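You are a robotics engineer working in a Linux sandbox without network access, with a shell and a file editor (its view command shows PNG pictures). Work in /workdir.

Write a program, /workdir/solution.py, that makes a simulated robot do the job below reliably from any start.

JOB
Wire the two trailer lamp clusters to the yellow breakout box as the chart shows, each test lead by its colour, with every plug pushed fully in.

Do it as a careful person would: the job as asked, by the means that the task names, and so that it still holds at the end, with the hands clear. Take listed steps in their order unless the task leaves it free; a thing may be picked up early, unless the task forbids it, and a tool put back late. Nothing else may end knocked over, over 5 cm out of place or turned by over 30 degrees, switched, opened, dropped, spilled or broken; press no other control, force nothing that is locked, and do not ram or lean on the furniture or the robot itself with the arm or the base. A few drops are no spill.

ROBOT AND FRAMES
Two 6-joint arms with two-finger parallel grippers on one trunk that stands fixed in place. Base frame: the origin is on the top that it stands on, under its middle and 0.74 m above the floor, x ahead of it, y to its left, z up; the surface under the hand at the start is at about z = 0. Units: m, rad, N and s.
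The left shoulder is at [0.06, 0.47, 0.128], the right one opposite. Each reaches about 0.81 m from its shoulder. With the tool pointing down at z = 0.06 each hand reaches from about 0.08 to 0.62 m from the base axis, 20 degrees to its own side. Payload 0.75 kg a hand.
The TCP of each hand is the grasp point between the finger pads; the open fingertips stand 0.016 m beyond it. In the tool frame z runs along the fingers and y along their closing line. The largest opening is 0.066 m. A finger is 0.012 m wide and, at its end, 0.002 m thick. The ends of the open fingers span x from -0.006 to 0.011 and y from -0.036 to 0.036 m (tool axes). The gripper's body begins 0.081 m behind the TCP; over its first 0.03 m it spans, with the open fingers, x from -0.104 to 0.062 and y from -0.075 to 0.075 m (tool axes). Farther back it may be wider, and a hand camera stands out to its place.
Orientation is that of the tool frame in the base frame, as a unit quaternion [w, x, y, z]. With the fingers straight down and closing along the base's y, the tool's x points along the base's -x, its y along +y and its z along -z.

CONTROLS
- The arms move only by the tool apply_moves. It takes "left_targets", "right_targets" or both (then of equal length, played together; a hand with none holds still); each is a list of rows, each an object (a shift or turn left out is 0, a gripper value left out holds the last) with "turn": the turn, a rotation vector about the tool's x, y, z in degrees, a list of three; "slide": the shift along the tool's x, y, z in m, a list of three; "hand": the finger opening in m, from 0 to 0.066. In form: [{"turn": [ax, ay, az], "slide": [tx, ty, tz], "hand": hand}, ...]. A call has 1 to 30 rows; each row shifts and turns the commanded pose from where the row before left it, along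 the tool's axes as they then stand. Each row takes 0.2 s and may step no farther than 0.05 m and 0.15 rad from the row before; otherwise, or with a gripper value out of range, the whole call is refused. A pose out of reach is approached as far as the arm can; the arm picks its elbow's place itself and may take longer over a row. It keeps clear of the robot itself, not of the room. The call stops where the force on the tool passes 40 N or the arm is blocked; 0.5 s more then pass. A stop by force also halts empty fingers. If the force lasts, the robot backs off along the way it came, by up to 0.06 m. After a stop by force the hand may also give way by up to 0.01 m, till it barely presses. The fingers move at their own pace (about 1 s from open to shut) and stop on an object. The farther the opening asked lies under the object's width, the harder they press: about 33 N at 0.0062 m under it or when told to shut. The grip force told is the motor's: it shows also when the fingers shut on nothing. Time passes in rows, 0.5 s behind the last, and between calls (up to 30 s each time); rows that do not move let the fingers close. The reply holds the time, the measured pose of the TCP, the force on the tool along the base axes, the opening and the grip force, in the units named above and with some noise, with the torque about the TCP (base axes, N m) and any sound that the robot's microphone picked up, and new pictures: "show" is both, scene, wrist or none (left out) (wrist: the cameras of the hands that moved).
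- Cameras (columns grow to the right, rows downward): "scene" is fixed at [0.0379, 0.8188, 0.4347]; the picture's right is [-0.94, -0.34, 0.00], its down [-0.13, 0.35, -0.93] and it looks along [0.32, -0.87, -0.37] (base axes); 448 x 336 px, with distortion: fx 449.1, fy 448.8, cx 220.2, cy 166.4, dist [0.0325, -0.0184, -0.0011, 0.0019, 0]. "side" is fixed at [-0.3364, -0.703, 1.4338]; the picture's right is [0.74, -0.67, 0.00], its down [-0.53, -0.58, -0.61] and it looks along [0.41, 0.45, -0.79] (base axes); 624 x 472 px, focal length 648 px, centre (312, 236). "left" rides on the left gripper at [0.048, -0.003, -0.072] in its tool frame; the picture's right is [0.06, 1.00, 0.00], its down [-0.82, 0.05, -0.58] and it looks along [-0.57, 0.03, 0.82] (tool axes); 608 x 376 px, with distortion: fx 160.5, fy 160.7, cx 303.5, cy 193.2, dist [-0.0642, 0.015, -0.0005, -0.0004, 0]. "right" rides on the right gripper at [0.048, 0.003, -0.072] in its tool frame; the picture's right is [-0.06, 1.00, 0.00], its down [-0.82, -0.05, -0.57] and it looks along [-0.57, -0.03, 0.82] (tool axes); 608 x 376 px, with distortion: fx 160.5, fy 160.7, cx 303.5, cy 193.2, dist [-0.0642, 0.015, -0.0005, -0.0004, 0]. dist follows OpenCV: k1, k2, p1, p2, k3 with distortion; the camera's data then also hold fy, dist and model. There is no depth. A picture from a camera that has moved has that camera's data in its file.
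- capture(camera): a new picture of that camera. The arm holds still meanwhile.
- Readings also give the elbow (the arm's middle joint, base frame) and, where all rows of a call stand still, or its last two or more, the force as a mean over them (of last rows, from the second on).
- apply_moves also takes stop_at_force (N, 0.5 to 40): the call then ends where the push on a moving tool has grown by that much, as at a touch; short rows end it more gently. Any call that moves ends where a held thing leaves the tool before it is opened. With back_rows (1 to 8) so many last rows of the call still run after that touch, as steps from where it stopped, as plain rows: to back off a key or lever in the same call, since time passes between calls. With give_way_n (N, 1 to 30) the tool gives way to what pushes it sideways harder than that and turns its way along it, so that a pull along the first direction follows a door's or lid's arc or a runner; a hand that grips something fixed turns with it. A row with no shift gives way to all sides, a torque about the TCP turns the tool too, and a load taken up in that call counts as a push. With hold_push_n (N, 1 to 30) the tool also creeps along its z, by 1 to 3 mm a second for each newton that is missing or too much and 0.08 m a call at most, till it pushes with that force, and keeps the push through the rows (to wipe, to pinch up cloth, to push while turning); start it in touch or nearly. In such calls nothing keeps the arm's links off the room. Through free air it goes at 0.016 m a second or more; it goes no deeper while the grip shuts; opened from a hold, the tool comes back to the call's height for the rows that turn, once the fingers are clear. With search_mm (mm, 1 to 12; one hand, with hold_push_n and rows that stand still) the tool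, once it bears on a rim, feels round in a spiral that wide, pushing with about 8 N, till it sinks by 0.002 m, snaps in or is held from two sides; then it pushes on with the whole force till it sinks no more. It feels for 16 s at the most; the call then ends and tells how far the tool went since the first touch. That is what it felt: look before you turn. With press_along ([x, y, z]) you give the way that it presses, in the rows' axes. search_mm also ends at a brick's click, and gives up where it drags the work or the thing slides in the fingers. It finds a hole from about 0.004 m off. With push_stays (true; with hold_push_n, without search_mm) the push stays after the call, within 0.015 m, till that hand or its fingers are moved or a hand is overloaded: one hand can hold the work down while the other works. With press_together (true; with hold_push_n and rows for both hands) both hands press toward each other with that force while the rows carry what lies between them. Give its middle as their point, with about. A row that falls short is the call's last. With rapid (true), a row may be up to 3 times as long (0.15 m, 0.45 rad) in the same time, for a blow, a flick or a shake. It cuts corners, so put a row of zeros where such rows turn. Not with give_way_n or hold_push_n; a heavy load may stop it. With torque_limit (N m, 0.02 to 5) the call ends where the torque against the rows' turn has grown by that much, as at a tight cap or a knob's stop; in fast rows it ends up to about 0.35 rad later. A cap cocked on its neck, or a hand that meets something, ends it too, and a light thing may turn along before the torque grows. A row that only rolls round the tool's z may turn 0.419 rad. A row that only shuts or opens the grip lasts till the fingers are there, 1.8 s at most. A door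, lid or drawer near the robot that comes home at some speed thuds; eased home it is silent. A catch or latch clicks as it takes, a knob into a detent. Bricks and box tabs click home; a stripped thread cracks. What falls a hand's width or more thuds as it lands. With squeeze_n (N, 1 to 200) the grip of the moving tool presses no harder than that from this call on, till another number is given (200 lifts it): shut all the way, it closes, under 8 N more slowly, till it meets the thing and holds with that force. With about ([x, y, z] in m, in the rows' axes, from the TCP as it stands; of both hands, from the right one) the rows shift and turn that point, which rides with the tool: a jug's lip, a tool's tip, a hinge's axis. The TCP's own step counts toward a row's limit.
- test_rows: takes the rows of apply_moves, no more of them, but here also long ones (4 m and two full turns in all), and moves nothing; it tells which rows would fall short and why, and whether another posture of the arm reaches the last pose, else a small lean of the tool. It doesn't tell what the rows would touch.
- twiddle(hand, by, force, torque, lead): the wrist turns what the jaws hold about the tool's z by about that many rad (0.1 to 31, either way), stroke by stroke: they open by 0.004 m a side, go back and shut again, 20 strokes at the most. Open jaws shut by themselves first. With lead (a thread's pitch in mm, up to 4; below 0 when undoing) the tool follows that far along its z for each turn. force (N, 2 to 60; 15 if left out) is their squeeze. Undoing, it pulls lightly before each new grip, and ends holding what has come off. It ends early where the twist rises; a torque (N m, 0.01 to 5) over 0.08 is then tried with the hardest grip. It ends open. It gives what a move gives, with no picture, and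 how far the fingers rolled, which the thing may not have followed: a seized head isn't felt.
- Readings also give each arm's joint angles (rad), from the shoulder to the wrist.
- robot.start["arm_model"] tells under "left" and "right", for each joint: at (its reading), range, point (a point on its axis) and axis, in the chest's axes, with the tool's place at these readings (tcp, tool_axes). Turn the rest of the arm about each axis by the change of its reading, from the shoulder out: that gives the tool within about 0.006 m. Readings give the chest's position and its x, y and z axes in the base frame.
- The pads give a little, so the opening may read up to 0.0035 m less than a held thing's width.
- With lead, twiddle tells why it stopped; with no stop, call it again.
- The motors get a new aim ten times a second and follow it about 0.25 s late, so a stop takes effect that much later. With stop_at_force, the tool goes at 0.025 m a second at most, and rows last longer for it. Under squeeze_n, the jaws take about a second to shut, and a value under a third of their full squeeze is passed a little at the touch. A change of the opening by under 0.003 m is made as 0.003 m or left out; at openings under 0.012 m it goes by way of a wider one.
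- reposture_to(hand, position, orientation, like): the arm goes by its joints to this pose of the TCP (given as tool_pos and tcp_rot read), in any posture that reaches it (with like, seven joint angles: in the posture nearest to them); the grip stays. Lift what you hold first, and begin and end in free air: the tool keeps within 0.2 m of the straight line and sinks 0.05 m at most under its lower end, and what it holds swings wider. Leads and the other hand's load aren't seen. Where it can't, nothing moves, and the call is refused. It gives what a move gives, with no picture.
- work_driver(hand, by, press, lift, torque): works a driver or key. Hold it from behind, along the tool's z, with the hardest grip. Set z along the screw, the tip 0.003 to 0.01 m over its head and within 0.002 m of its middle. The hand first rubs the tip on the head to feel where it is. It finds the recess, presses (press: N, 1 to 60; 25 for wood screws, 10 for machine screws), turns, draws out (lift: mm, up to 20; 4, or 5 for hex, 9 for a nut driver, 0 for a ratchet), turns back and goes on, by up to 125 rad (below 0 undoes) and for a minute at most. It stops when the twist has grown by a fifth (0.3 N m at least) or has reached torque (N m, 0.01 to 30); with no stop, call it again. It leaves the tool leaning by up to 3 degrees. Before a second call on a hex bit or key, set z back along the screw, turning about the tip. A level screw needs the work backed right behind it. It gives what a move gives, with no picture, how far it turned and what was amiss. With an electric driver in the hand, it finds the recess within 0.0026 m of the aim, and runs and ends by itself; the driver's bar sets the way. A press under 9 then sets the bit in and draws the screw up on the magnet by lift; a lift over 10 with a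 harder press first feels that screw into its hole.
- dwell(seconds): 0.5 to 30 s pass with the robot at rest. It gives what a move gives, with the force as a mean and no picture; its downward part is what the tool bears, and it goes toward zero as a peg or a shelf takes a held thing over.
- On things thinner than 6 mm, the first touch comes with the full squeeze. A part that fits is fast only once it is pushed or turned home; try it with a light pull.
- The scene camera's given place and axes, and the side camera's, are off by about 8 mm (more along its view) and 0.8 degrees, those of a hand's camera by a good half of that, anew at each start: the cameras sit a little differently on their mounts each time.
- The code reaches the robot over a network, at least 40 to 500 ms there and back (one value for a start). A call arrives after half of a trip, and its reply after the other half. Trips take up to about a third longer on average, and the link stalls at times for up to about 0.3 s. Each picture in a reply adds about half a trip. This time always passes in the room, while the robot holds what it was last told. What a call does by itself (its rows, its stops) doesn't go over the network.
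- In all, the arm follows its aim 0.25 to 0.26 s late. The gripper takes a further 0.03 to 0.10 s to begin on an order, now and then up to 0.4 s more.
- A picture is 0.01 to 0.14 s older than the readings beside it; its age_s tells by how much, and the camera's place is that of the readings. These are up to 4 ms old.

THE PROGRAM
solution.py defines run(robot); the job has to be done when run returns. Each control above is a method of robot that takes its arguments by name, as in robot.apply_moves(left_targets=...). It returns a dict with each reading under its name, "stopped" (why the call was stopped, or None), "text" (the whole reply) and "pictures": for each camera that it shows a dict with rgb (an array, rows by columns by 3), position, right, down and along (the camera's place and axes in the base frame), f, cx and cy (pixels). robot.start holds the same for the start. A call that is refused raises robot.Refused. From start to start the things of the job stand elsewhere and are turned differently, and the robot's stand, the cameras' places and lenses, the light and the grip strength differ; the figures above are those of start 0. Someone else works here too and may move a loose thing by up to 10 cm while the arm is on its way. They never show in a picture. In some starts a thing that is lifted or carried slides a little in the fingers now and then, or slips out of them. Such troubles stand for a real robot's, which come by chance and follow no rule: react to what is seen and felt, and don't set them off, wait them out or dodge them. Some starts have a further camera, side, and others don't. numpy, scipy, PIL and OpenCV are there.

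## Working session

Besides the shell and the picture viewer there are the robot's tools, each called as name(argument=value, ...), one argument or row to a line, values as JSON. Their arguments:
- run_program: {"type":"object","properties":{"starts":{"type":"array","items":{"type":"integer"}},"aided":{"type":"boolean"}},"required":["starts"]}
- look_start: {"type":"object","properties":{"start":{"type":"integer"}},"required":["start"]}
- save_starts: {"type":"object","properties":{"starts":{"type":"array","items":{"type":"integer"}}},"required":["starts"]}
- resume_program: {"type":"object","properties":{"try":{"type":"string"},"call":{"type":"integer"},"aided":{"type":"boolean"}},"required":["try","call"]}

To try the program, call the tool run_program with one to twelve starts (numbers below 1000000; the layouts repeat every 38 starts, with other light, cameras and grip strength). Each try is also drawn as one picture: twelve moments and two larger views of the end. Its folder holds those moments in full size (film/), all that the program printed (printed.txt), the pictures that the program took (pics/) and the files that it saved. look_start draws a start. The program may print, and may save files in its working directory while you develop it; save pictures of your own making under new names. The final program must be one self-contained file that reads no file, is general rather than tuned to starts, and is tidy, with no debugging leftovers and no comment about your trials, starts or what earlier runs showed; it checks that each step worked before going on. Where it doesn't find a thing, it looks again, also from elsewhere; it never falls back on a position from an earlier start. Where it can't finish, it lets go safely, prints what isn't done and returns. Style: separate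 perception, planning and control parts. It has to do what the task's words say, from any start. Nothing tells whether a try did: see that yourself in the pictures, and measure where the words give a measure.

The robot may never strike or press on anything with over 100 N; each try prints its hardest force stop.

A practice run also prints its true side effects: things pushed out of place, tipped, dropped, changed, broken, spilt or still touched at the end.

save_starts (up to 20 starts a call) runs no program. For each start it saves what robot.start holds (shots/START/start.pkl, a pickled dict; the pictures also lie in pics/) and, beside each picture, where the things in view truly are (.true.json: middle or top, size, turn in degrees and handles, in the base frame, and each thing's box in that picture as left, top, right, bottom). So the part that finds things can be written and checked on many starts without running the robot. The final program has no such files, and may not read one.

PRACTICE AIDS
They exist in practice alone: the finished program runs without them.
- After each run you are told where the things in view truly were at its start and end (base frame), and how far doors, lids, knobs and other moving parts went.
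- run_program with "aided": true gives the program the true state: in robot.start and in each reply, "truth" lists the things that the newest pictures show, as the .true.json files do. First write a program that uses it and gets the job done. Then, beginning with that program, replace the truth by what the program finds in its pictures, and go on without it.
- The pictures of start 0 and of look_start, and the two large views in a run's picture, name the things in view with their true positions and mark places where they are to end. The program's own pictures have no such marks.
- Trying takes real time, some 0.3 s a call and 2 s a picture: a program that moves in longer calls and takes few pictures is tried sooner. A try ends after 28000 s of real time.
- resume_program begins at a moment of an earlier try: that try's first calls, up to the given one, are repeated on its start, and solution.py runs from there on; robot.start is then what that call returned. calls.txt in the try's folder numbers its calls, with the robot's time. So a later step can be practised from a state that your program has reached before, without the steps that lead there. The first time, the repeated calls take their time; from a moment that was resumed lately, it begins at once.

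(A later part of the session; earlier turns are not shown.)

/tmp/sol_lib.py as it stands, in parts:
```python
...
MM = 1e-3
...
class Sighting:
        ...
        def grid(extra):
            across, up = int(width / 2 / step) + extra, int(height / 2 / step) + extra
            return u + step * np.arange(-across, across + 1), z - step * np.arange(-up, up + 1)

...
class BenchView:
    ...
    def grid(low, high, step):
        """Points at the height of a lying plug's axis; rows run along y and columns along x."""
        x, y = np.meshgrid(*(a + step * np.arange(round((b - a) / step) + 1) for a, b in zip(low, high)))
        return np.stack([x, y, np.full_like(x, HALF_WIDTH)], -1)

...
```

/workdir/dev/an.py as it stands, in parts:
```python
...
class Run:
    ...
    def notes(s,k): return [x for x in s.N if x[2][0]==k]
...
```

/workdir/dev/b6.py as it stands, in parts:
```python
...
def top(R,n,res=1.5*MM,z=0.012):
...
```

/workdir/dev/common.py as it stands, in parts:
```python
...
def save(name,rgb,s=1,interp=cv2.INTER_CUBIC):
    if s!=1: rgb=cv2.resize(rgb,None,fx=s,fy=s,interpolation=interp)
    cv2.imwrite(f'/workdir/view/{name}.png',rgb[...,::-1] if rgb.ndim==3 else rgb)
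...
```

run_program(
  starts=[2,9,20,21,22,25,26,28,32,34],
  aided=true,
)

```text
start 2: the program ran to its end; ended at 1110 s after 738 calls; force stops 0; side effects: none; picture: runs/033_start2/film.png
truly, at the start (base frame, m): yellow test lead middle [0.221, 0.095, 0.003]; yellow plug middle [0.339, 0.119, 0.007], turned -88.0 degrees; yellow plug middle [0.341, 0.07, 0.007], turned -90.0 degrees; blue test lead middle [0.262, -0.089, 0.003]; blue plug middle [0.38, -0.063, 0.007], turned -89.0 degrees; blue plug middle [0.381, -0.113, 0.007], turned -89.0 degrees; black test lead middle [0.281, 0.248, 0.003]; black plug middle [0.36, 0.34, 0.007], turned -52.0 degrees; black plug middle [0.39, 0.3, 0.007], turned -52.0 degrees; brown test lead middle [0.215, 0.144, 0.003]; brown plug middle [0.31, 0.221, 0.007], turned -61.0 degrees; brown plug middle [0.329, 0.181, 0.007], turned -65.0 degrees; red test lead middle [0.217, -0.172, 0.003]; red plug middle [0.337, -0.158, 0.007], turned -95.0 degrees; red plug middle [0.333, -0.208, 0.007], turned -95.0 degrees; green test lead middle [0.253, -0.01, 0.003]
truly, at the end (base frame, m): yellow test lead middle [0.382, 0.161, 0.041]; yellow plug middle [0.452, 0.312, 0.036], turned -86.0 degrees; yellow plug middle [0.43, 0.106, 0.036], turned -90.0 degrees; blue test lead middle [0.37, 0.122, 0.042]; blue plug middle [0.455, 0.22, 0.036], turned -87.0 degrees; blue plug middle [0.429, 0.072, 0.036], turned -90.0 degrees; black test lead middle [0.385, 0.108, 0.029]; black plug middle [0.43, 0.14, 0.036], turned 90.0 degrees; black plug middle [0.405, 0.105, 0.009], turned 94.0 degrees; brown test lead middle [0.385, -0.015, 0.041]; brown plug middle [0.428, -0.029, 0.036], turned -92.0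 degrees; brown plug middle [0.437, -0.155, 0.036], turned -91.0 degrees; red test lead middle [0.376, -0.025, 0.022]; red plug middle [0.43, 0.038, 0.036], turned -91.0 degrees; red plug middle [0.437, -0.109, 0.036], turned -90.0 degrees; green test lead middle [0.331, -0.105, 0.013]
Trying anew: the grip on the red plug is not clean.
Trying anew: the brown plug was not where it could be gripped.
Trying anew: the brown plug was not where it could be gripped.
Trying anew: a cord is caught.
Not done: no black plug is seated in TAIL of the left unit.
seated 11 steps 16 pushes 11 mishaps 4 calls 738 t 1110.2 cpu 157

start 9: the program ran to its end; ended at 1103 s after 747 calls; force stops 0; side effects: none; picture: runs/033_start9/film.png
truly, at the start (base frame, m): yellow test lead middle [0.278, 0.142, 0.003]; yellow plug middle [0.399, 0.134, 0.007], turned -102.0 degrees; yellow plug middle [0.385, 0.086, 0.007], turned -108.0 degrees; blue test lead middle [0.266, -0.138, 0.008]; blue plug middle [0.378, -0.094, 0.007], turned -85.0 degrees; blue plug middle [0.382, -0.144, 0.007], turned -85.0 degrees; black test lead middle [0.221, 0.251, 0.003]; black plug middle [0.331, 0.321, 0.007], turned -65.0 degrees; black plug middle [0.327, 0.275, 0.007], turned -59.0 degrees; brown test lead middle [0.273, 0.201, 0.004]; brown plug middle [0.393, 0.225, 0.007], turned -90.0 degrees; brown plug middle [0.391, 0.175, 0.007], turned -94.0 degrees; red test lead middle [0.186, -0.128, 0.003]; red plug middle [0.304, -0.157, 0.007], turned -116.0 degrees; red plug middle [0.282, -0.202, 0.007], turned -116.0 degrees; green test lead middle [0.277, 0.006, 0.003]
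truly, at the end (base frame, m): yellow test lead middle [0.362, 0.161, 0.02]; yellow plug middle [0.437, 0.301, 0.036], turned -90.0 degrees; yellow plug middle [0.437, 0.101, 0.036], turned -90.0 degrees; blue test lead middle [0.351, 0.134, 0.025]; blue plug middle [0.436, 0.209, 0.036], turned -90.0 degrees; blue plug middle [0.438, 0.067, 0.036], turned -90.0 degrees; black test lead middle [0.377, 0.128, 0.026]; black plug middle [0.436, 0.255, 0.036], turned -88.0 degrees; black plug middle [0.437, 0.135, 0.036], turned -90.0 degrees; brown test lead middle [0.391, -0.027, 0.024]; brown plug middle [0.437, -0.035, 0.036], turned -90.0 degrees; brown plug middle [0.448, -0.154, 0.036], turned 82.0 degrees; red test lead middle [0.4, -0.016, 0.019]; red plug middle [0.437, 0.033, 0.036], turned -90.0 degrees; red plug middle [0.454, -0.108, 0.036], turned -98.0 degrees; green test lead middle [0.334, -0.103, 0.014]
Trying anew: the brown plug is not held well.
seated 12 steps 14 pushes 14 mishaps 1 calls 747 t 1102.7 cpu 96

start 20: the program ran to its end; ended at 1102 s after 891 calls; force stops 0; side effects: none; picture: runs/033_start20/film.png
truly, at the start (base frame, m): yellow test lead middle [0.255, 0.09, 0.003]; yellow plug middle [0.368, 0.134, 0.007], turned -81.0 degrees; yellow plug middle [0.376, 0.085, 0.007], turned -81.0 degrees; blue test lead middle [0.26, -0.155, 0.003]; blue plug middle [0.357, -0.083, 0.007], turned -65.0 degrees; blue plug middle [0.379, -0.128, 0.007], turned -65.0 degrees; black test lead middle [0.185, 0.271, 0.003]; black plug middle [0.304, 0.296, 0.007], turned -90.0 degrees; black plug middle [0.303, 0.246, 0.007], turned -90.0 degrees; brown test lead middle [0.272, 0.21, 0.002]; brown plug middle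 [0.392, 0.238, 0.007], turned -95.0 degrees; brown plug middle [0.388, 0.188, 0.007], turned -95.0 degrees; red test lead middle [0.212, -0.26, 0.003]; red plug middle [0.311, -0.189, 0.007], turned -66.0 degrees; red plug middle [0.331, -0.235, 0.007], turned -66.0 degrees; green test lead middle [0.228, -0.015, 0.003]
truly, at the end (base frame, m): yellow test lead middle [0.334, 0.206, 0.017]; yellow plug middle [0.441, 0.306, 0.036], turned -82.0 degrees; yellow plug middle [0.437, 0.101, 0.036], turned -90.0 degrees; blue test lead middle [0.349, 0.15, 0.023]; blue plug middle [0.455, 0.215, 0.036], turned -82.0 degrees; blue plug middle [0.437, 0.067, 0.036], turned -90.0 degrees; black test lead middle [0.33, 0.201, 0.014]; black plug middle [0.448, 0.261, 0.036], turned -82.0 degrees; black plug middle [0.437, 0.135, 0.036], turned -90.0 degrees; brown test lead middle [0.349, -0.11, 0.025]; brown plug middle [0.437, -0.035, 0.036], turned -90.0 degrees; brown plug middle [0.438, -0.158, 0.036], turned 84.0 degrees; red test lead middle [0.394, -0.022, 0.017]; red plug middle [0.437, 0.033, 0.036], turned -90.0 degrees; red plug middle [0.443, -0.112, 0.036], turned -96.0 degrees; green test lead middle [0.331, -0.104, 0.015]
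Trying anew: the yellow plug is not held well.
seated 12 steps 13 pushes 21 mishaps 1 calls 891 t 1102.2 cpu 99

start 21: the program ran to its end; ended at 1342 s after 1056 calls; force stops 0; side effects: none; picture: runs/033_start21/film.png
truly, at the start (base frame, m): yellow test lead middle [0.249, -0.01, 0.003]; yellow plug middle [0.337, 0.071, 0.007], turned -58.0 degrees; yellow plug middle [0.364, 0.03, 0.007], turned -60.0 degrees; blue test lead middle [0.251, -0.131, 0.003]; blue plug middle [0.372, -0.14, 0.007], turned -106.0 degrees; blue plug middle [0.358, -0.188, 0.007], turned -106.0 degrees; black test lead middle [0.248, 0.324, 0.003]; black plug middle [0.368, 0.314, 0.007], turned -107.0 degrees; black plug middle [0.354, 0.266, 0.007], turned -107.0 degrees; brown test lead middle [0.257, 0.156, 0.003]; brown plug middle [0.376, 0.18, 0.007], turned -91.0 degrees; brown plug middle [0.375, 0.13, 0.007], turned -91.0 degrees; red test lead middle [0.254, -0.258, 0.003]; red plug middle [0.375, -0.269, 0.007], turned -107.0 degrees; red plug middle [0.36, -0.317, 0.007], turned -107.0 degrees; green test lead middle [0.242, 0.013, 0.004]
truly, at the end (base frame, m): yellow test lead middle [0.39, 0.087, 0.031]; yellow plug middle [0.447, 0.248, 0.036], turned -82.0 degrees; yellow plug middle [0.436, 0.05, 0.036], turned -89.0 degrees; blue test lead middle [0.396, 0.022, 0.036]; blue plug middle [0.457, 0.157, 0.036], turned -83.0 degrees; blue plug middle [0.438, 0.016, 0.036], turned -90.0 degrees; black test lead middle [0.374, 0.076, 0.037]; black plug middle [0.451, 0.203, 0.036], turned -83.0 degrees; black plug middle [0.436, 0.084, 0.036], turned -90.0 degrees; brown test lead middle [0.381, -0.095, 0.038]; brown plug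 middle [0.437, -0.085, 0.036], turned -90.0 degrees; brown plug middle [0.435, -0.211, 0.037], turned 83.0 degrees; red test lead middle [0.338, -0.079, 0.019]; red plug middle [0.437, -0.017, 0.036], turned -91.0 degrees; red plug middle [0.438, -0.165, 0.036], turned -95.0 degrees; green test lead middle [0.396, -0.107, 0.033]
Trying anew: the green plug did not go into its socket.
Trying anew: a cord is caught.
Trying anew: the grip on the brown plug is not clean.
Trying anew: the grip on the brown plug is not clean.
Trying anew: the brown plug is not held well.
seated 12 steps 19 pushes 18 mishaps 5 calls 1056 t 1342.4 cpu 131

start 22: the program ran to its end; ended at 1306 s after 792 calls; force stops 1, the hardest at 40 N; side effects: none; picture: runs/033_start22/film.png
truly, at the start (base frame, m): yellow test lead middle [0.281, 0.072, 0.004]; yellow plug middle [0.4, 0.069, 0.007], turned -102.0 degrees; yellow plug middle [0.392, 0.019, 0.007], turned -102.0 degrees; blue test lead middle [0.25, -0.176, 0.003]; blue plug middle [0.364, -0.136, 0.007], turned -82.0 degrees; blue plug middle [0.371, -0.185, 0.007], turned -82.0 degrees; black test lead middle [0.19, 0.254, 0.003]; black plug middle [0.311, 0.263, 0.007], turned -97.0 degrees; black plug middle [0.304, 0.214, 0.007], turned -97.0 degrees; brown test lead middle [0.221, 0.136, 0.003]; brown plug middle [0.341, 0.175, 0.007], turned -81.0 degrees; brown plug middle [0.334, 0.127, 0.007], turned -81.0 degrees; red test lead middle [0.247, -0.348, 0.003]; red plug middle [0.324, -0.256, 0.007], turned -50.0 degrees; red plug middle [0.356, -0.294, 0.007], turned -51.0 degrees; green test lead middle [0.248, -0.033, 0.003]
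truly, at the end (base frame, m): yellow test lead middle [0.388, 0.096, 0.027]; yellow plug middle [0.442, 0.258, 0.036], turned -85.0 degrees; yellow plug middle [0.436, 0.052, 0.036], turned -91.0 degrees; blue test lead middle [0.354, 0.096, 0.028]; blue plug middle [0.448, 0.167, 0.036], turned -87.0 degrees; blue plug middle [0.437, 0.017, 0.036], turned -89.0 degrees; black test lead middle [0.328, 0.149, 0.014]; black plug middle [0.445, 0.213, 0.036], turned -87.0 degrees; black plug middle [0.437, 0.086, 0.036], turned -90.0 degrees; brown test lead middle [0.412, -0.095, 0.028]; brown plug middle [0.436, -0.084, 0.036], turned -91.0 degrees; brown plug middle [0.459, -0.21, 0.036], turned 85.0 degrees; red test lead middle [0.371, -0.076, 0.029]; red plug middle [0.437, -0.017, 0.036], turned -90.0 degrees; red plug middle [0.461, -0.165, 0.036], turned -92.0 degrees; green test lead middle [0.347, -0.141, 0.011]
Trying anew: a cord is caught.
Trying anew: a cord is caught.
Trying anew: the green plug is not held well.
Trying anew: the grip on the green plug is not clean.
Trying anew: the grip on the green plug is not clean.
Not done: no green plug is seated in R of the box unit.
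seated 11 steps 16 pushes 14 mishaps 5 calls 792 t 1306.3 cpu 110

start 25: the program ran to its end; ended at 951 s after 720 calls; force stops 1, the hardest at 40 N; side effects: none; picture: runs/033_start25/film.png
truly, at the start (base frame, m): yellow test lead middle [0.238, 0.054, 0.003]; yellow plug middle [0.353, 0.091, 0.007], turned -84.0 degrees; yellow plug middle [0.358, 0.041, 0.007], turned -84.0 degrees; blue test lead middle [0.174, -0.03, 0.003]; blue plug middle [0.296, -0.005, 0.007], turned -88.0 degrees; blue plug middle [0.289, -0.047, 0.007], turned -87.0 degrees; black test lead middle [0.227, 0.287, 0.003]; black plug middle [0.346, 0.307, 0.007], turned -92.0 degrees; black plug middle [0.344, 0.257, 0.007], turned -92.0 degrees; brown test lead middle [0.226, 0.192, 0.003]; brown plug middle [0.347, 0.183, 0.007], turned -106.0 degrees; brown plug middle [0.333, 0.135, 0.007], turned -106.0 degrees; red test lead middle [0.264, -0.338, 0.003]; red plug middle [0.349, -0.251, 0.007], turned -56.0 degrees; red plug middle [0.377, -0.293, 0.007], turned -56.0 degrees; green test lead middle [0.261, -0.043, 0.003]
truly, at the end (base frame, m): yellow test lead middle [0.327, 0.153, 0.017]; yellow plug middle [0.437, 0.251, 0.036], turned -90.0 degrees; yellow plug middle [0.431, 0.054, 0.036], turned -91.0 degrees; blue test lead middle [0.321, 0.095, 0.016]; blue plug middle [0.436, 0.159, 0.036], turned -90.0 degrees; blue plug middle [0.431, 0.02, 0.036], turned -91.0 degrees; black test lead middle [0.32, 0.152, 0.014]; black plug middle [0.436, 0.205, 0.036], turned -90.0 degrees; black plug middle [0.432, 0.088, 0.036], turned -91.0 degrees; brown test lead middle [0.335, -0.086, 0.018]; brown plug middle [0.437, -0.172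, 0.036], turned -115.0 degrees; brown plug middle [0.43, -0.082, 0.036], turned -90.0 degrees; red test lead middle [0.343, -0.061, 0.023]; red plug middle [0.431, -0.014, 0.036], turned -7.0 degrees; red plug middle [0.456, -0.13, 0.036], turned -115.0 degrees; green test lead middle [0.316, -0.116, 0.014]
Trying anew: stopped in row 2 (left hand): the force on the tool passed its limit at 40 N (the readings are from after the stop); the commanded pose is now the measured one.
seated 12 steps 13 pushes 15 mishaps 1 calls 720 t 951.2 cpu 91

start 26: the program ran to its end; ended at 1319 s after 745 calls; force stops 0; side effects: none; picture: runs/033_start26/film.png
truly, at the start (base frame, m): yellow test lead middle [0.249, 0.068, 0.003]; yellow plug middle [0.37, 0.072, 0.007], turned -100.0 degrees; yellow plug middle [0.361, 0.023, 0.007], turned -100.0 degrees; blue test lead middle [0.227, -0.151, 0.003]; blue plug middle [0.346, -0.127, 0.007], turned -91.0 degrees; blue plug middle [0.345, -0.177, 0.007], turned -92.0 degrees; black test lead middle [0.275, 0.259, 0.003]; black plug middle [0.382, 0.314, 0.007], turned -74.0 degrees; black plug middle [0.396, 0.266, 0.007], turned -74.0 degrees; brown test lead middle [0.259, 0.145, 0.003]; brown plug middle [0.368, 0.198, 0.007], turned -75.0 degrees; brown plug middle [0.38, 0.15, 0.007], turned -75.0 degrees; red test lead middle [0.245, -0.211, 0.004]; red plug middle [0.359, -0.255, 0.007], turned -114.0 degrees; red plug middle [0.332, -0.294, 0.007], turned -125.0 degrees; green test lead middle [0.234, -0.042, 0.003]
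truly, at the end (base frame, m): yellow test lead middle [0.322, 0.16, 0.017]; yellow plug middle [0.437, 0.251, 0.036], turned -90.0 degrees; yellow plug middle [0.423, 0.058, 0.036], turned -96.0 degrees; blue test lead middle [0.316, -0.068, 0.019]; blue plug middle [0.388, -0.069, 0.007], turned -35.0 degrees; blue plug middle [0.42, 0.023, 0.036], turned -95.0 degrees; black test lead middle [0.317, 0.153, 0.015]; black plug middle [0.437, 0.205, 0.036], turned -90.0 degrees; black plug middle [0.427, 0.091, 0.036], turned -96.0 degrees; brown test lead middle [0.384, -0.129, 0.028]; brown plug middle [0.41, -0.078, 0.036], turned -95.0 degrees; brown plug middle [0.437, -0.205, 0.036], turned -90.0 degrees; red test lead middle [0.343, -0.128, 0.022]; red plug middle [0.417, -0.01, 0.036], turned -96.0 degrees; red plug middle [0.437, -0.159, 0.036], turned -90.0 degrees; green test lead middle [0.33, -0.165, 0.015]
Trying anew: the grip on the blue plug is not clean.
Trying anew: the grip on the blue plug is not clean.
Trying anew: a cord is caught.
Trying anew: the grip on the blue plug is not clean.
Trying anew: a cord is caught.
Trying anew: the grip on the green plug is not clean.
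Trying anew: the blue plug was not where it could be gripped.
Not done: no blue plug is seated in FOG of the left unit.
Not done: no green plug is seated in R of the box unit.
seated 10 steps 17 pushes 11 mishaps 7 calls 745 t 1319.3 cpu 124

start 28: the program ran to its end; ended at 860 s after 674 calls; force stops 0; side effects: none; picture: runs/033_start28/film.png
truly, at the start (base frame, m): yellow test lead middle [0.257, -0.042, 0.003]; yellow plug middle [0.356, 0.028, 0.007], turned -67.0 degrees; yellow plug middle [0.376, -0.018, 0.007], turned -67.0 degrees; blue test lead middle [0.255, -0.212, 0.003]; blue plug middle [0.371, -0.178, 0.007], turned -79.0 degrees; blue plug middle [0.376, -0.227, 0.007], turned -86.0 degrees; black test lead middle [0.284, 0.251, 0.003]; black plug middle [0.405, 0.238, 0.007], turned -108.0 degrees; black plug middle [0.389, 0.191, 0.007], turned -108.0 degrees; brown test lead middle [0.28, 0.091, 0.003]; brown plug middle [0.39, 0.144, 0.007], turned -76.0 degrees; brown plug middle [0.402, 0.095, 0.007], turned -76.0 degrees; red test lead middle [0.228, -0.304, 0.003]; red plug middle [0.349, -0.304, 0.007], turned -102.0 degrees; red plug middle [0.338, -0.353, 0.007], turned -102.0 degrees; green test lead middle [0.245, -0.175, 0.003]
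truly, at the end (base frame, m): yellow test lead middle [0.34, 0.106, 0.017]; yellow plug middle [0.454, 0.207, 0.036], turned -89.0 degrees; yellow plug middle [0.436, 0.001, 0.036], turned -90.0 degrees; blue test lead middle [0.365, -0.002, 0.033]; blue plug middle [0.456, 0.115, 0.036], turned -90.0 degrees; blue plug middle [0.437, -0.033, 0.036], turned -90.0 degrees; black test lead middle [0.333, 0.103, 0.014]; black plug middle [0.455, 0.161, 0.036], turned -89.0 degrees; black plug middle [0.437, 0.035, 0.036], turned -90.0 degrees; brown test lead middle [0.338, -0.189, 0.023]; brown plug middle [0.437, -0.135, 0.036], turned -89.0 degrees; brown plug middle [0.438, -0.262, 0.036], turned 85.0 degrees; red test lead middle [0.346, -0.128, 0.025]; red plug middle [0.437, -0.067, 0.036], turned -90.0 degrees; red plug middle [0.442, -0.217, 0.036], turned -95.0 degrees; green test lead middle [0.349, -0.165, 0.025]
seated 12 steps 13 pushes 12 mishaps 0 calls 674 t 860.4 cpu 84

start 32: the program ran to its end; ended at 986 s after 698 calls; force stops 0; side effects: none; picture: runs/033_start32/film.png
truly, at the start (base frame, m): yellow test lead middle [0.192, 0.211, 0.003]; yellow plug middle [0.313, 0.221, 0.007], turned -97.0 degrees; yellow plug middle [0.306, 0.171, 0.007], turned -97.0 degrees; blue test lead middle [0.151, -0.007, 0.003]; blue plug middle [0.267, 0.03, 0.007], turned -84.0 degrees; blue plug middle [0.272, -0.02, 0.007], turned -84.0 degrees; black test lead middle [0.246, 0.494, 0.003]; black plug middle [0.355, 0.443, 0.007], turned -127.0 degrees; black plug middle [0.325, 0.403, 0.007], turned -127.0 degrees; brown test lead middle [0.215, 0.31, 0.003]; brown plug middle [0.332, 0.34, 0.007], turned -88.0 degrees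; brown plug middle [0.334, 0.29, 0.007], turned -88.0 degrees; red test lead middle [0.115, -0.099, 0.003]; red plug middle [0.229, -0.057, 0.007], turned -82.0 degrees; red plug middle [0.236, -0.107, 0.007], turned -82.0 degrees; green test lead middle [0.237, 0.108, 0.003]
truly, at the end (base frame, m): yellow test lead middle [0.296, 0.304, 0.02]; yellow plug middle [0.415, 0.404, 0.036], turned -89.0 degrees; yellow plug middle [0.386, 0.206, 0.036], turned -92.0 degrees; blue test lead middle [0.315, 0.287, 0.028]; blue plug middle [0.414, 0.312, 0.036], turned -90.0 degrees; blue plug middle [0.385, 0.172, 0.036], turned -92.0 degrees; black test lead middle [0.324, 0.308, 0.028]; black plug middle [0.414, 0.358, 0.036], turned -90.0 degrees; black plug middle [0.387, 0.24, 0.036], turned -92.0 degrees; brown test lead middle [0.356, -0.028, 0.018]; brown plug middle [0.381, 0.07, 0.036], turned -92.0 degrees; brown plug middle [0.39, -0.058, 0.036], turned -96.0 degrees; red test lead middle [0.343, 0.084, 0.019]; red plug middle [0.383, 0.138, 0.036], turned -92.0 degrees; red plug middle [0.395, -0.012, 0.036], turned -96.0 degrees; green test lead middle [0.28, -0.002, 0.015]
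Trying anew: the brown plug is not held well.
Trying anew: a cord is caught.
seated 12 steps 14 pushes 12 mishaps 2 calls 698 t 985.8 cpu 97

start 34: the program ran to its end; ended at 1155 s after 836 calls; force stops 0; side effects: none; picture: runs/033_start34/film.png
truly, at the start (base frame, m): yellow test lead middle [0.274, 0.06, 0.003]; yellow plug middle [0.392, 0.086, 0.007], turned -89.0 degrees; yellow plug middle [0.393, 0.036, 0.007], turned -89.0 degrees; blue test lead middle [0.202, -0.172, 0.003]; blue plug middle [0.307, -0.111, 0.007], turned -71.0 degrees; blue plug middle [0.323, -0.158, 0.007], turned -71.0 degrees; black test lead middle [0.174, 0.256, 0.003]; black plug middle [0.294, 0.259, 0.007], turned -100.0 degrees; black plug middle [0.286, 0.21, 0.007], turned -102.0 degrees; brown test lead middle [0.263, 0.214, 0.003]; brown plug middle [0.383, 0.202, 0.007], turned -107.0 degrees; brown plug middle [0.368, 0.154, 0.007], turned -107.0 degrees; red test lead middle [0.232, -0.261, 0.003]; red plug middle [0.344, -0.215, 0.007], turned -80.0 degrees; red plug middle [0.353, -0.264, 0.007], turned -80.0 degrees; green test lead middle [0.285, -0.108, 0.003]
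truly, at the end (base frame, m): yellow test lead middle [0.376, 0.097, 0.023]; yellow plug middle [0.437, 0.251, 0.036], turned -89.0 degrees; yellow plug middle [0.437, 0.051, 0.036], turned -91.0 degrees; blue test lead middle [0.386, 0.031, 0.023]; blue plug middle [0.437, 0.159, 0.036], turned 104.0 degrees; blue plug middle [0.437, 0.017, 0.036], turned -90.0 degrees; black test lead middle [0.34, 0.026, 0.015]; black plug middle [0.437, 0.085, 0.036], turned -90.0 degrees; black plug middle [0.434, 0.084, 0.008], turned -38.0 degrees; brown test lead middle [0.393, -0.08, 0.026]; brown plug middle [0.436, -0.085, 0.036], turned -90.0 degrees; brown plug middle [0.456, -0.213, 0.036], turned 94.0 degrees; red test lead middle [0.407, -0.071, 0.015]; red plug middle [0.437, -0.017, 0.036], turned -90.0 degrees; red plug middle [0.453, -0.167, 0.036], turned -87.0 degrees; green test lead middle [0.394, -0.105, 0.022]
Trying anew: the grip on the brown plug is not clean.
Trying anew: the green plug did not go into its socket.
Not done: no black plug is seated in TAIL of the left unit.
seated 11 steps 13 pushes 16 mishaps 2 calls 836 t 1155.2 cpu 151
```

```bash
cd /workdir/dev; cat > nn.sh <<'E'
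#!/bin/bash
# compact notes: nn.sh RUN [from] [to] [keys]
awk -v a=${2:-0} -v b=${3:-99999} '$1>=a && $1<=b' ../runs/$1/notes.txt | grep -E "${4:-STEP|MISHAP|STOPPED|HEARD|aside|refind|EMPTY|MISS}" | sed -E 's/ t[0-9]+ / /; s/push .* ([-0-9.]+) (MISS|SNAP)/push \1 \2/' | cut -c1-${5:-130}
E
chmod +x nn.sh; for s in 2 22 26 34; do echo == $s; ./nn.sh 033_start$s; done
```

```text
== 2
16 STEP blue right (box,54G) (0.376,-0.108) 1 (30,0,0) (-10,-32) 1.36 0
74 STEP blue left (left,FOG) (0.373,-0.0445) -16 (30,0,0) (0,-24) -1.12 0.144
126 STEP green right (right,TURN) (0.365,-0.0215) 3 (30,0,0) (-0,24) 0.673 0
177 STEP green left (box,R) (0.366,0.0175) 39 (30,0,0) (0,24) -4 0
220 STEP red right (right,STOP) (0.329,-0.204) -7 (30,0,0) (-0,-24) 0.92 0.046
273 STEP red right (box,54) (0.335,-0.155) -16 (30,0,0) (-0,-24) -1.37 0.132
286 MISHAP the grip on the red plug is not clean
288 STEP red right (box,54) (0.359,-0.174) -54 (30,0,0) (-0,-24) -1.14 0.143
342 STEP brown left (box,58R) (0.301,0.225) 31 (30,0,0) (0,24) 2.19 0.11
414 STEP brown right (right,TAIL) (0.39,0.0305) 50 (30,-40,0) (-0,24) 1.9 0.26
416 MISHAP the brown plug was not where it could be gripped
422 STEP brown left (right,TAIL) (0.397,-0.0125) -6 (45,0,0) (to,(0.321,-0.0889)) -0.0233 0.0211
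425 MISHAP the brown plug was not where it could be gripped
431 STEP yellow left (left,TURN) (0.333,0.129) 21 (30,0,0) (0,-24) 2.56 0.0993
491 STEP yellow left (box,L) (0.411,0.093) 25 (45,0,0.018) (to,(0.321,0.0811)) -0.411 0.0205
522 STEP yellow left (box,L) (0.323,0.081) 14 (30,0,0) (0,24) -4 0
577 STEP black left (box,58L) (0.279,0.312) 116 (30,-20,0) (0,-24) 0.37 0.00104
642 STEP brown left (right,TAIL) (0.373,0.337) 80 (30,0,0) (to,(0.216,-0.0889)) 3.06 0.0104
667 aside (1.49,(0.321,0.0411))
678 MISHAP a cord is caught
682 STEP brown right (right,TAIL) (0.317,0.0445) 35 (30,0,0) (-0,24) -4 0
== 22
16 STEP brown left (box,58R) (0.342,0.176) 9 (30,0,0) (18,38) 0.314 0
73 STEP brown right (right,TAIL) (0.342,0.103) 29 (30,0,0) (-0,24) -3.02 0.0491
128 STEP black left (box,58L) (0.305,0.217) -4 (30,0,0) (0,24) 0 0
165 push 1.9 MISS
197 STEP black left (left,TAIL) (0.317,0.259) 53 (30,0,0) (0,-24) -4 0
241 STEP yellow left (box,L) (0.403,0.022) 33 (30,0,0) (0,24) 0 0
299 STEP yellow left (left,TURN) (0.373,0.062) 30 (30,0,0) (0,-24) -4 0
353 STEP blue right (box,54G) (0.37,-0.184) 6 (30,0,0) (-0,-24) 0 0
401 STEP blue left (left,FOG) (0.363,-0.129) -49 (30,0,0) (0,-24) -4 0
440 push 2.2 MISS
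471 STEP green right (box,R) (0.369,-0.025) -11 (30,0,0) (-0,-24) 0.104 0.00522
485 aside (0.262,(0.291,-0.028))
492 MISHAP a cord is caught
494 STEP green right (right,TURN) (0.357,-0.0733) -8 (30,0,0) (-0,24) -1.78 0.111
548 STEP green right (box,R) (0.358,-0.028) 57 (30,20,0) (-0,-24) -1.11 0.0272
562 aside (0.37,(0.336,-0.098))
563 STOPPED stopped in row 3 (right hand): the force on the tool passed its limit at 40 N (the readings are from after the stop); 
569 MISHAP a cord is caught
573 STEP green right (box,R) (0.342,-0.028) 77 (30,0,0) (-0,-24) -0.224 0.0888
595 aside (0.316,(0.306,-0.038))
605 MISHAP the green plug is not held well
607 STEP green right (box,R) (0.329,-0.0175) 43 (38,0,0) (-0,-24) -2 0
621 MISHAP the grip on the green plug is not clean
623 STEP red right (right,STOP) (0.355,-0.293) 40 (30,20,0) (-0,24) 0.872 0.0261
687 STEP red right (box,54) (0.324,-0.254) -95 (30,0,0) (-0,-24) -2.24 0.0878
726 push 2.2 MISS
759 STEP green right (box,R) (0.38,0.021) 25 (30,0,0) (-0,-24) 4.06 0.253
779 MISHAP the grip on the green plug is not clean
== 26
16 STEP brown left (box,58R) (0.366,0.203) 15 (30,0,0) (18,38) 0.314 0
55 push 2.1 MISS
95 STEP brown right (right,TAIL) (0.357,0.127) 63 (30,0,0) (-0,24) -4 0
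169 STEP black left (box,58L) (0.392,0.272) 19 (30,0,0) (0,24) 0 0
236 STEP black left (left,TAIL) (0.379,0.317) 40 (30,0,0) (0,-24) -4 0
282 STEP yellow left (left,TURN) (0.37,0.078) -8 (30,0,0) (0,-24) 0 0
343 STEP yellow left (box,L) (0.365,0.0335) -37 (30,0,0) (0,24) -4 0
403 STEP blue right (box,54G) (0.35,-0.172) -1 (30,0,0) (-0,-24) 1.86 0.093
450 STEP blue left (left,FOG) (0.358,-0.121) -39 (30,0,0) (0,-24) -2.56 0.0721
467 MISHAP the grip on the blue plug is not clean
469 STEP blue left (left,FOG) (0.392,-0.121) -34 (38,0,0) (0,-24) -4 0
487 MISHAP the grip on the blue plug is not clean
489 STEP blue right (left,FOG) (0.417,-0.134) -26 (30,0,0) (to,(0.303,0.0703)) -0.242 0.00554
505 aside (1.19,(0.303,0.0703))
513 MISHAP a cord is caught
515 STEP blue left (left,FOG) (0.394,-0.084) -19 (30,0,0) (0,-24) -1.53 0.123
528 MISHAP the grip on the blue plug is not clean
530 STEP blue right (left,FOG) (0.419,-0.076) -2 (30,0,0.018) (to,(0.303,0.0703)) 0.519 0.0436
544 MISHAP a cord is caught
546 STEP red right (right,STOP) (0.339,-0.29) -33 (30,0,0) (-0,24) 1.22 0.0376
597 STEP red right (box,54) (0.362,-0.241) -70 (30,0,0) (-0,-24) -3.81 0.0094
659 STEP green right (right,TURN) (0.353,-0.0255) 2 (30,0,0) (-0,24) 4.05 0.203
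676 MISHAP the grip on the green plug is not clean
682 STEP green right (right,TURN) (0.387,-0.0175) -1 (30,0,0) (-0,24) -2.29 0.0857
729 STEP blue right (left,FOG) (0.387,-0.071) 57 (45,-40,0) (to,(0.29,0.0739)) 12.1 0.373
732 MISHAP the blue plug was not where it could be gripped
== 34
16 STEP yellow left (left,TURN) (0.393,0.085) 2 (30,0,0) (0,-24) 1.46 0
70 STEP yellow left (box,L) (0.395,0.04) -35 (30,0,0) (0,24) -4 0
125 STEP blue right (box,54G) (0.322,-0.16) 17 (30,0,0) (-0,-24) 0.0209 0.00104
181 STEP blue left (left,FOG) (0.307,-0.112) -43 (30,0,0) (0,-24) -3.08 0.046
240 STEP red right (right,STOP) (0.352,-0.265) 10 (30,0,0) (-0,24) 0.669 0.0334
300 STEP red right (box,54) (0.381,-0.229) -73 (30,0,0) (-0,-24) -3.5 0.0251
346 STEP brown left (box,58R) (0.383,0.202) -17 (30,0,0) (18,38) 0.314 0
404 STEP brown right (right,TAIL) (0.372,0.143) 26 (38,20,0) (-0,24) -0.913 0.137
422 MISHAP the grip on the brown plug is not clean
424 STEP brown right (right,TAIL) (0.403,0.142) 24 (38,20,0) (-0,24) -3.3 0.0178
497 STEP black left (box,58L) (0.304,0.213) 87 (30,0,0) (0,24) 0 0
550 STEP green right (box,R) (0.318,-0.0955) -117 (30,20,0) (-0,-24) 0.349 0
582 push 1.0 MISS
607 push -5.4 MISS
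633 push -5.2 MISS
658 push -5.0 MISS
680 push -5.1 MISS
683 aside (0.299,(0.334,-0.151))
694 MISHAP the green plug did not go into its socket
700 STEP green right (right,TURN) (0.335,-0.148) 18 (30,0,0) (-0,24) -4 0
767 STEP green right (box,R) (0.293,-0.086) -122 (30,20,0) (-0,-24) -3.65 0
```

```bash
cd /workdir/dev; cat b6.py; ls ../runs/033_start2 ../runs/033_start2/film | head -40; for s in 2 22 26 34; do tail -2 ../runs/033_start$s/notes.txt | cut -c1-200; done
```

```text
from b2 import *
# top-down mosaics before each step
def top(R,n,res=1.5*MM,z=0.012):
    ns=[k for k in range(n,max(n-8,0),-1) if len(R.L[k]['pics'])==2]
    k=min(x for x in ns if all(len(R.L[j]['pics'])==2 for j in range(x,n+1)))
    yc=R.L[n]['units']['box'][1,3]
    ys=np.arange(yc+0.37,yc-0.37,-res); xs=np.arange(0.5,0.08,-res)
    P=np.stack([*np.meshgrid(xs,ys,indexing='ij'),np.full((len(xs),len(ys)),z)],-1)
    acc=np.zeros(P.shape,np.float32); best=np.zeros(P.shape[:2])
    for j in (k,k+1):
        if j>n: continue
        for h in('left','right'):
            v=R.view(j,h); px=v.project(P); ok=sample(v.clear,px,cv2.INTER_NEAREST)>0
            d=np.linalg.norm(P-v.camera[:3,3],axis=-1); w=ok/d**3
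            m=w>best; acc[m]=sample(v.image,px)[m]; best[m]=w[m]
    return np.clip(acc,0,255).astype(np.uint8)
if __name__=='__main__':
    R=Run(sys.argv[1]); st=R.notes('STEP'); sel=eval(sys.argv[2]) if len(sys.argv)>2 else range(min(len(st),15)); o=[]
    for i in sel:
        if i>=len(st): break
        n,t,w=st[i]; im=top(R,n); yc=R.L[n]['units']['box'][1,3]
        cv2.circle(im,(int((yc+0.37-w[4][1])/1.5e-3),int((0.5-w[4][0])/1.5e-3)),20,(255,0,255),1)
        o.append(tag(im,f'{i}:{n} {w[1]} {w[2][0]} {w[3][1] if w[3] else None}'))
    save('a',grid(o,3))
../runs/033_start2:
calls.txt
film
film.png
log2.pkl
notes.txt
pics
printed.txt
solution.py

../runs/033_start2/film:
00_0s.png
01_51s.png
02_90s.png
03_145s.png
04_201s.png
05_278s.png
06_383s.png
07_524s.png
08_682s.png
09_842s.png
10_985s.png
11_1110s.png
731 t1090 plugs 6 ()
737 t1107 plugs 6 ()
785 t1285 plugs 6 ()
791 t1303 plugs 6 ()
738 t1296 plugs 6 ()
744 t1316 plugs 6 ()
829 t1136 plugs 6 ()
835 t1151 plugs 6 ()
```

```bash
cd /workdir/dev; cat > b15.py <<'E'
from b6 import *
o=[]
for name,n in eval(sys.argv[1]):
    R=Run(name); n=max(x[0] for x in R.notes('plugs') if x[0]<=n); o.append(tag(top(R,n,res=1.0*MM)[:330,60:680].copy(),f'{name} {n}'))
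save('a',grid(o,2))
E
python b15.py "[('033_start2',9999),('033_start22',9999),('033_start26',9999),('033_start34',9999)]"
```

```text
(no output)
```

View /workdir/view/a.png

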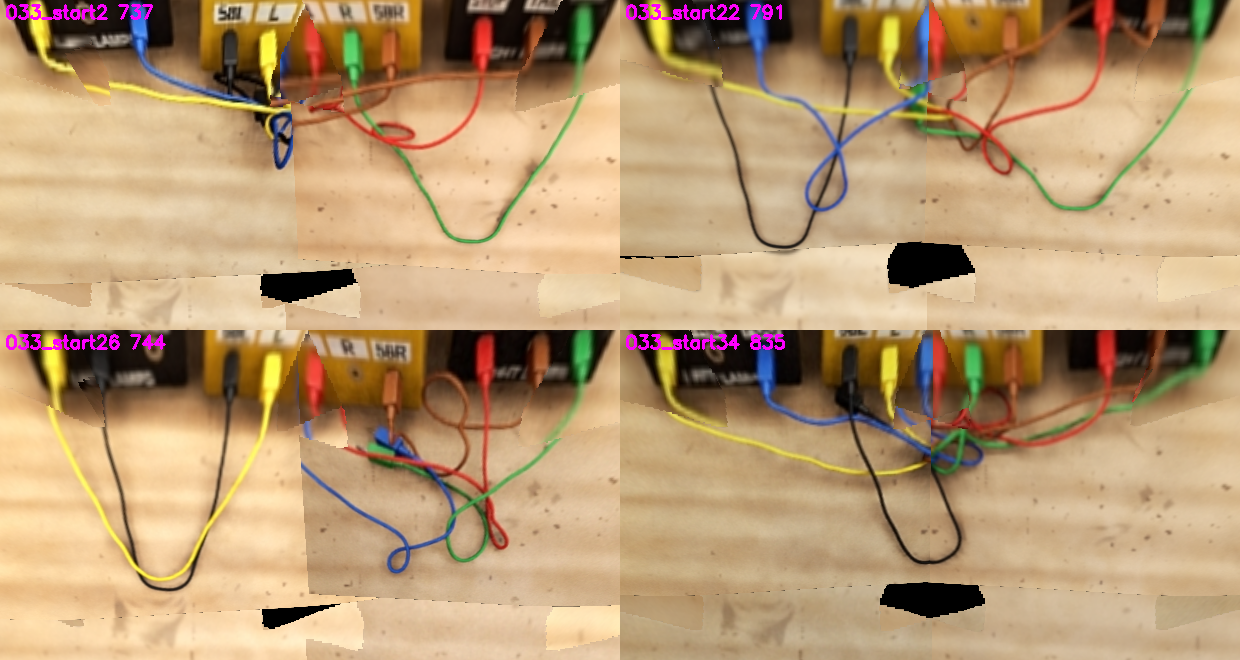

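```bash
cd /workdir/dev; python b6.py 033_start2 "[0,1,2,7,8,9,10,11,13,14,15]"
```

```text
(no output)
```

View /workdir/view/a.png

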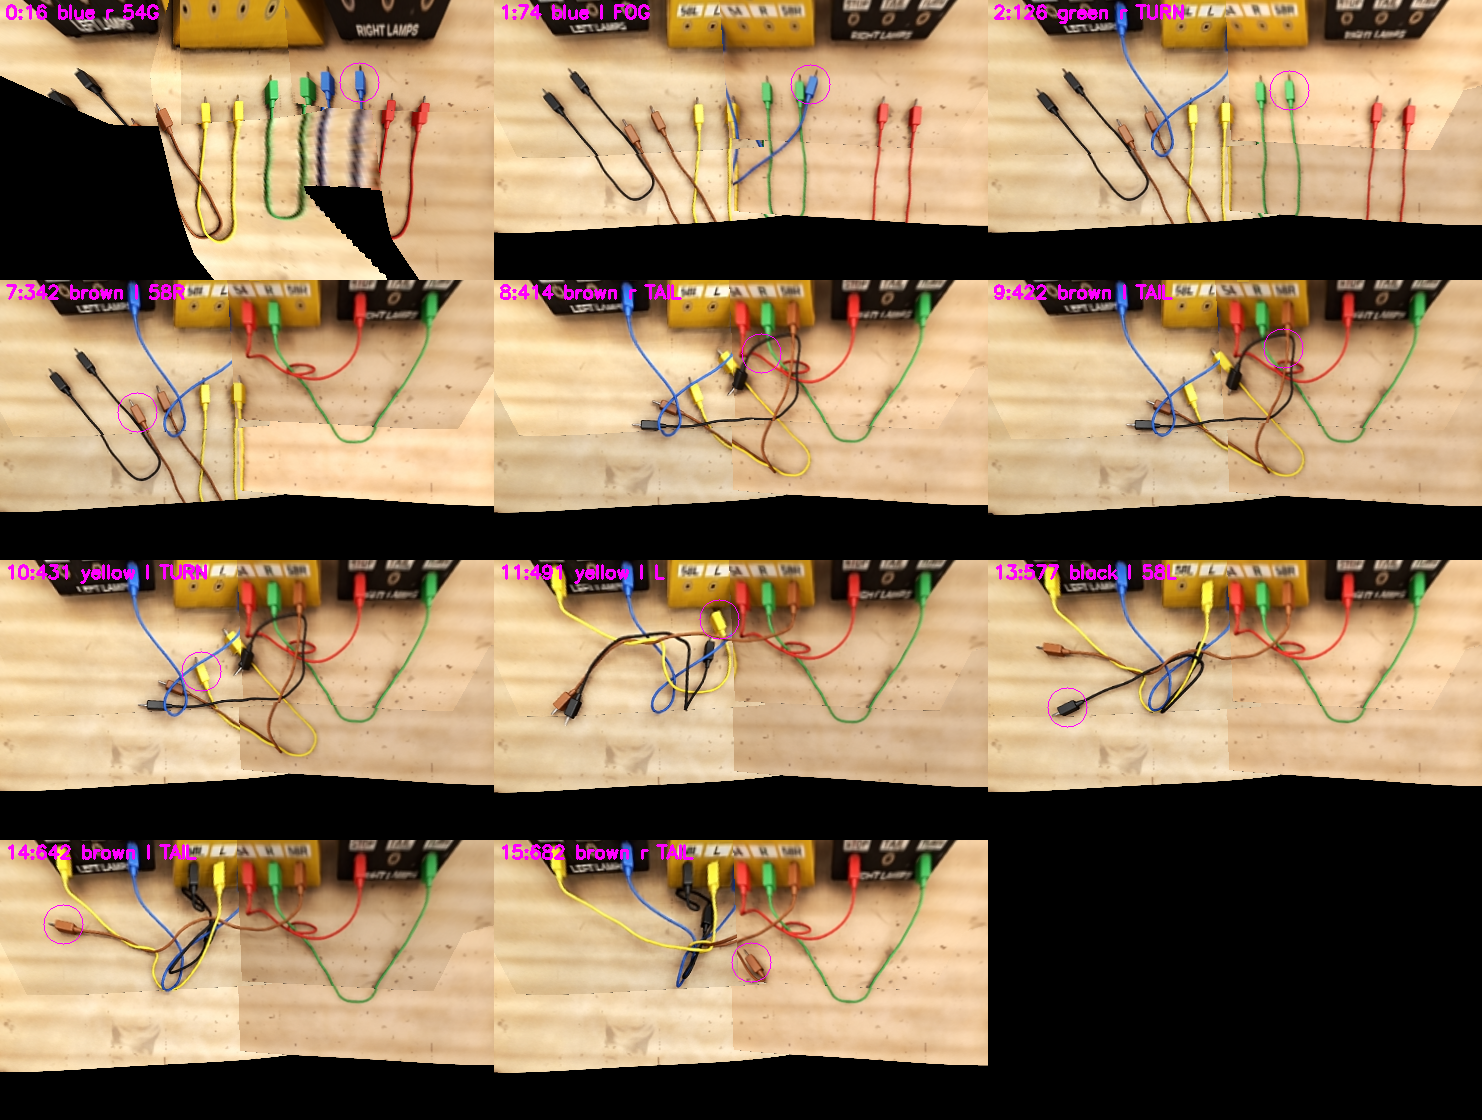

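```bash
cd /workdir/dev; cat > b16.py <<'E'
from b6 import *
o=[]
for name,sel in eval(sys.argv[1]):
    R=Run(name); st=R.notes('STEP')
    for i in sel:
        n,t,w=st[i]; im=top(R,n); yc=R.L[n]['units']['box'][1,3]
        cv2.circle(im,(int((yc+0.37-w[4][1])/1.5e-3),int((0.5-w[4][0])/1.5e-3)),20,(255,0,255),1)
        o.append(tag(im[:235,30:460].copy(),f'{name[-2:]} {i}:{n} {w[1]} {w[2][0]} {w[3][1]}'))
save('a',grid(o,int(sys.argv[2]) if len(sys.argv)>2 else 4))
E
python b16.py "[('033_start22',[1,4,5,6,7,8,10,11]),('033_start26',[1,2,6,7]),('033_start34',[2,4,6,7,9,10,11,12])]"
```

```text
(no output)
```

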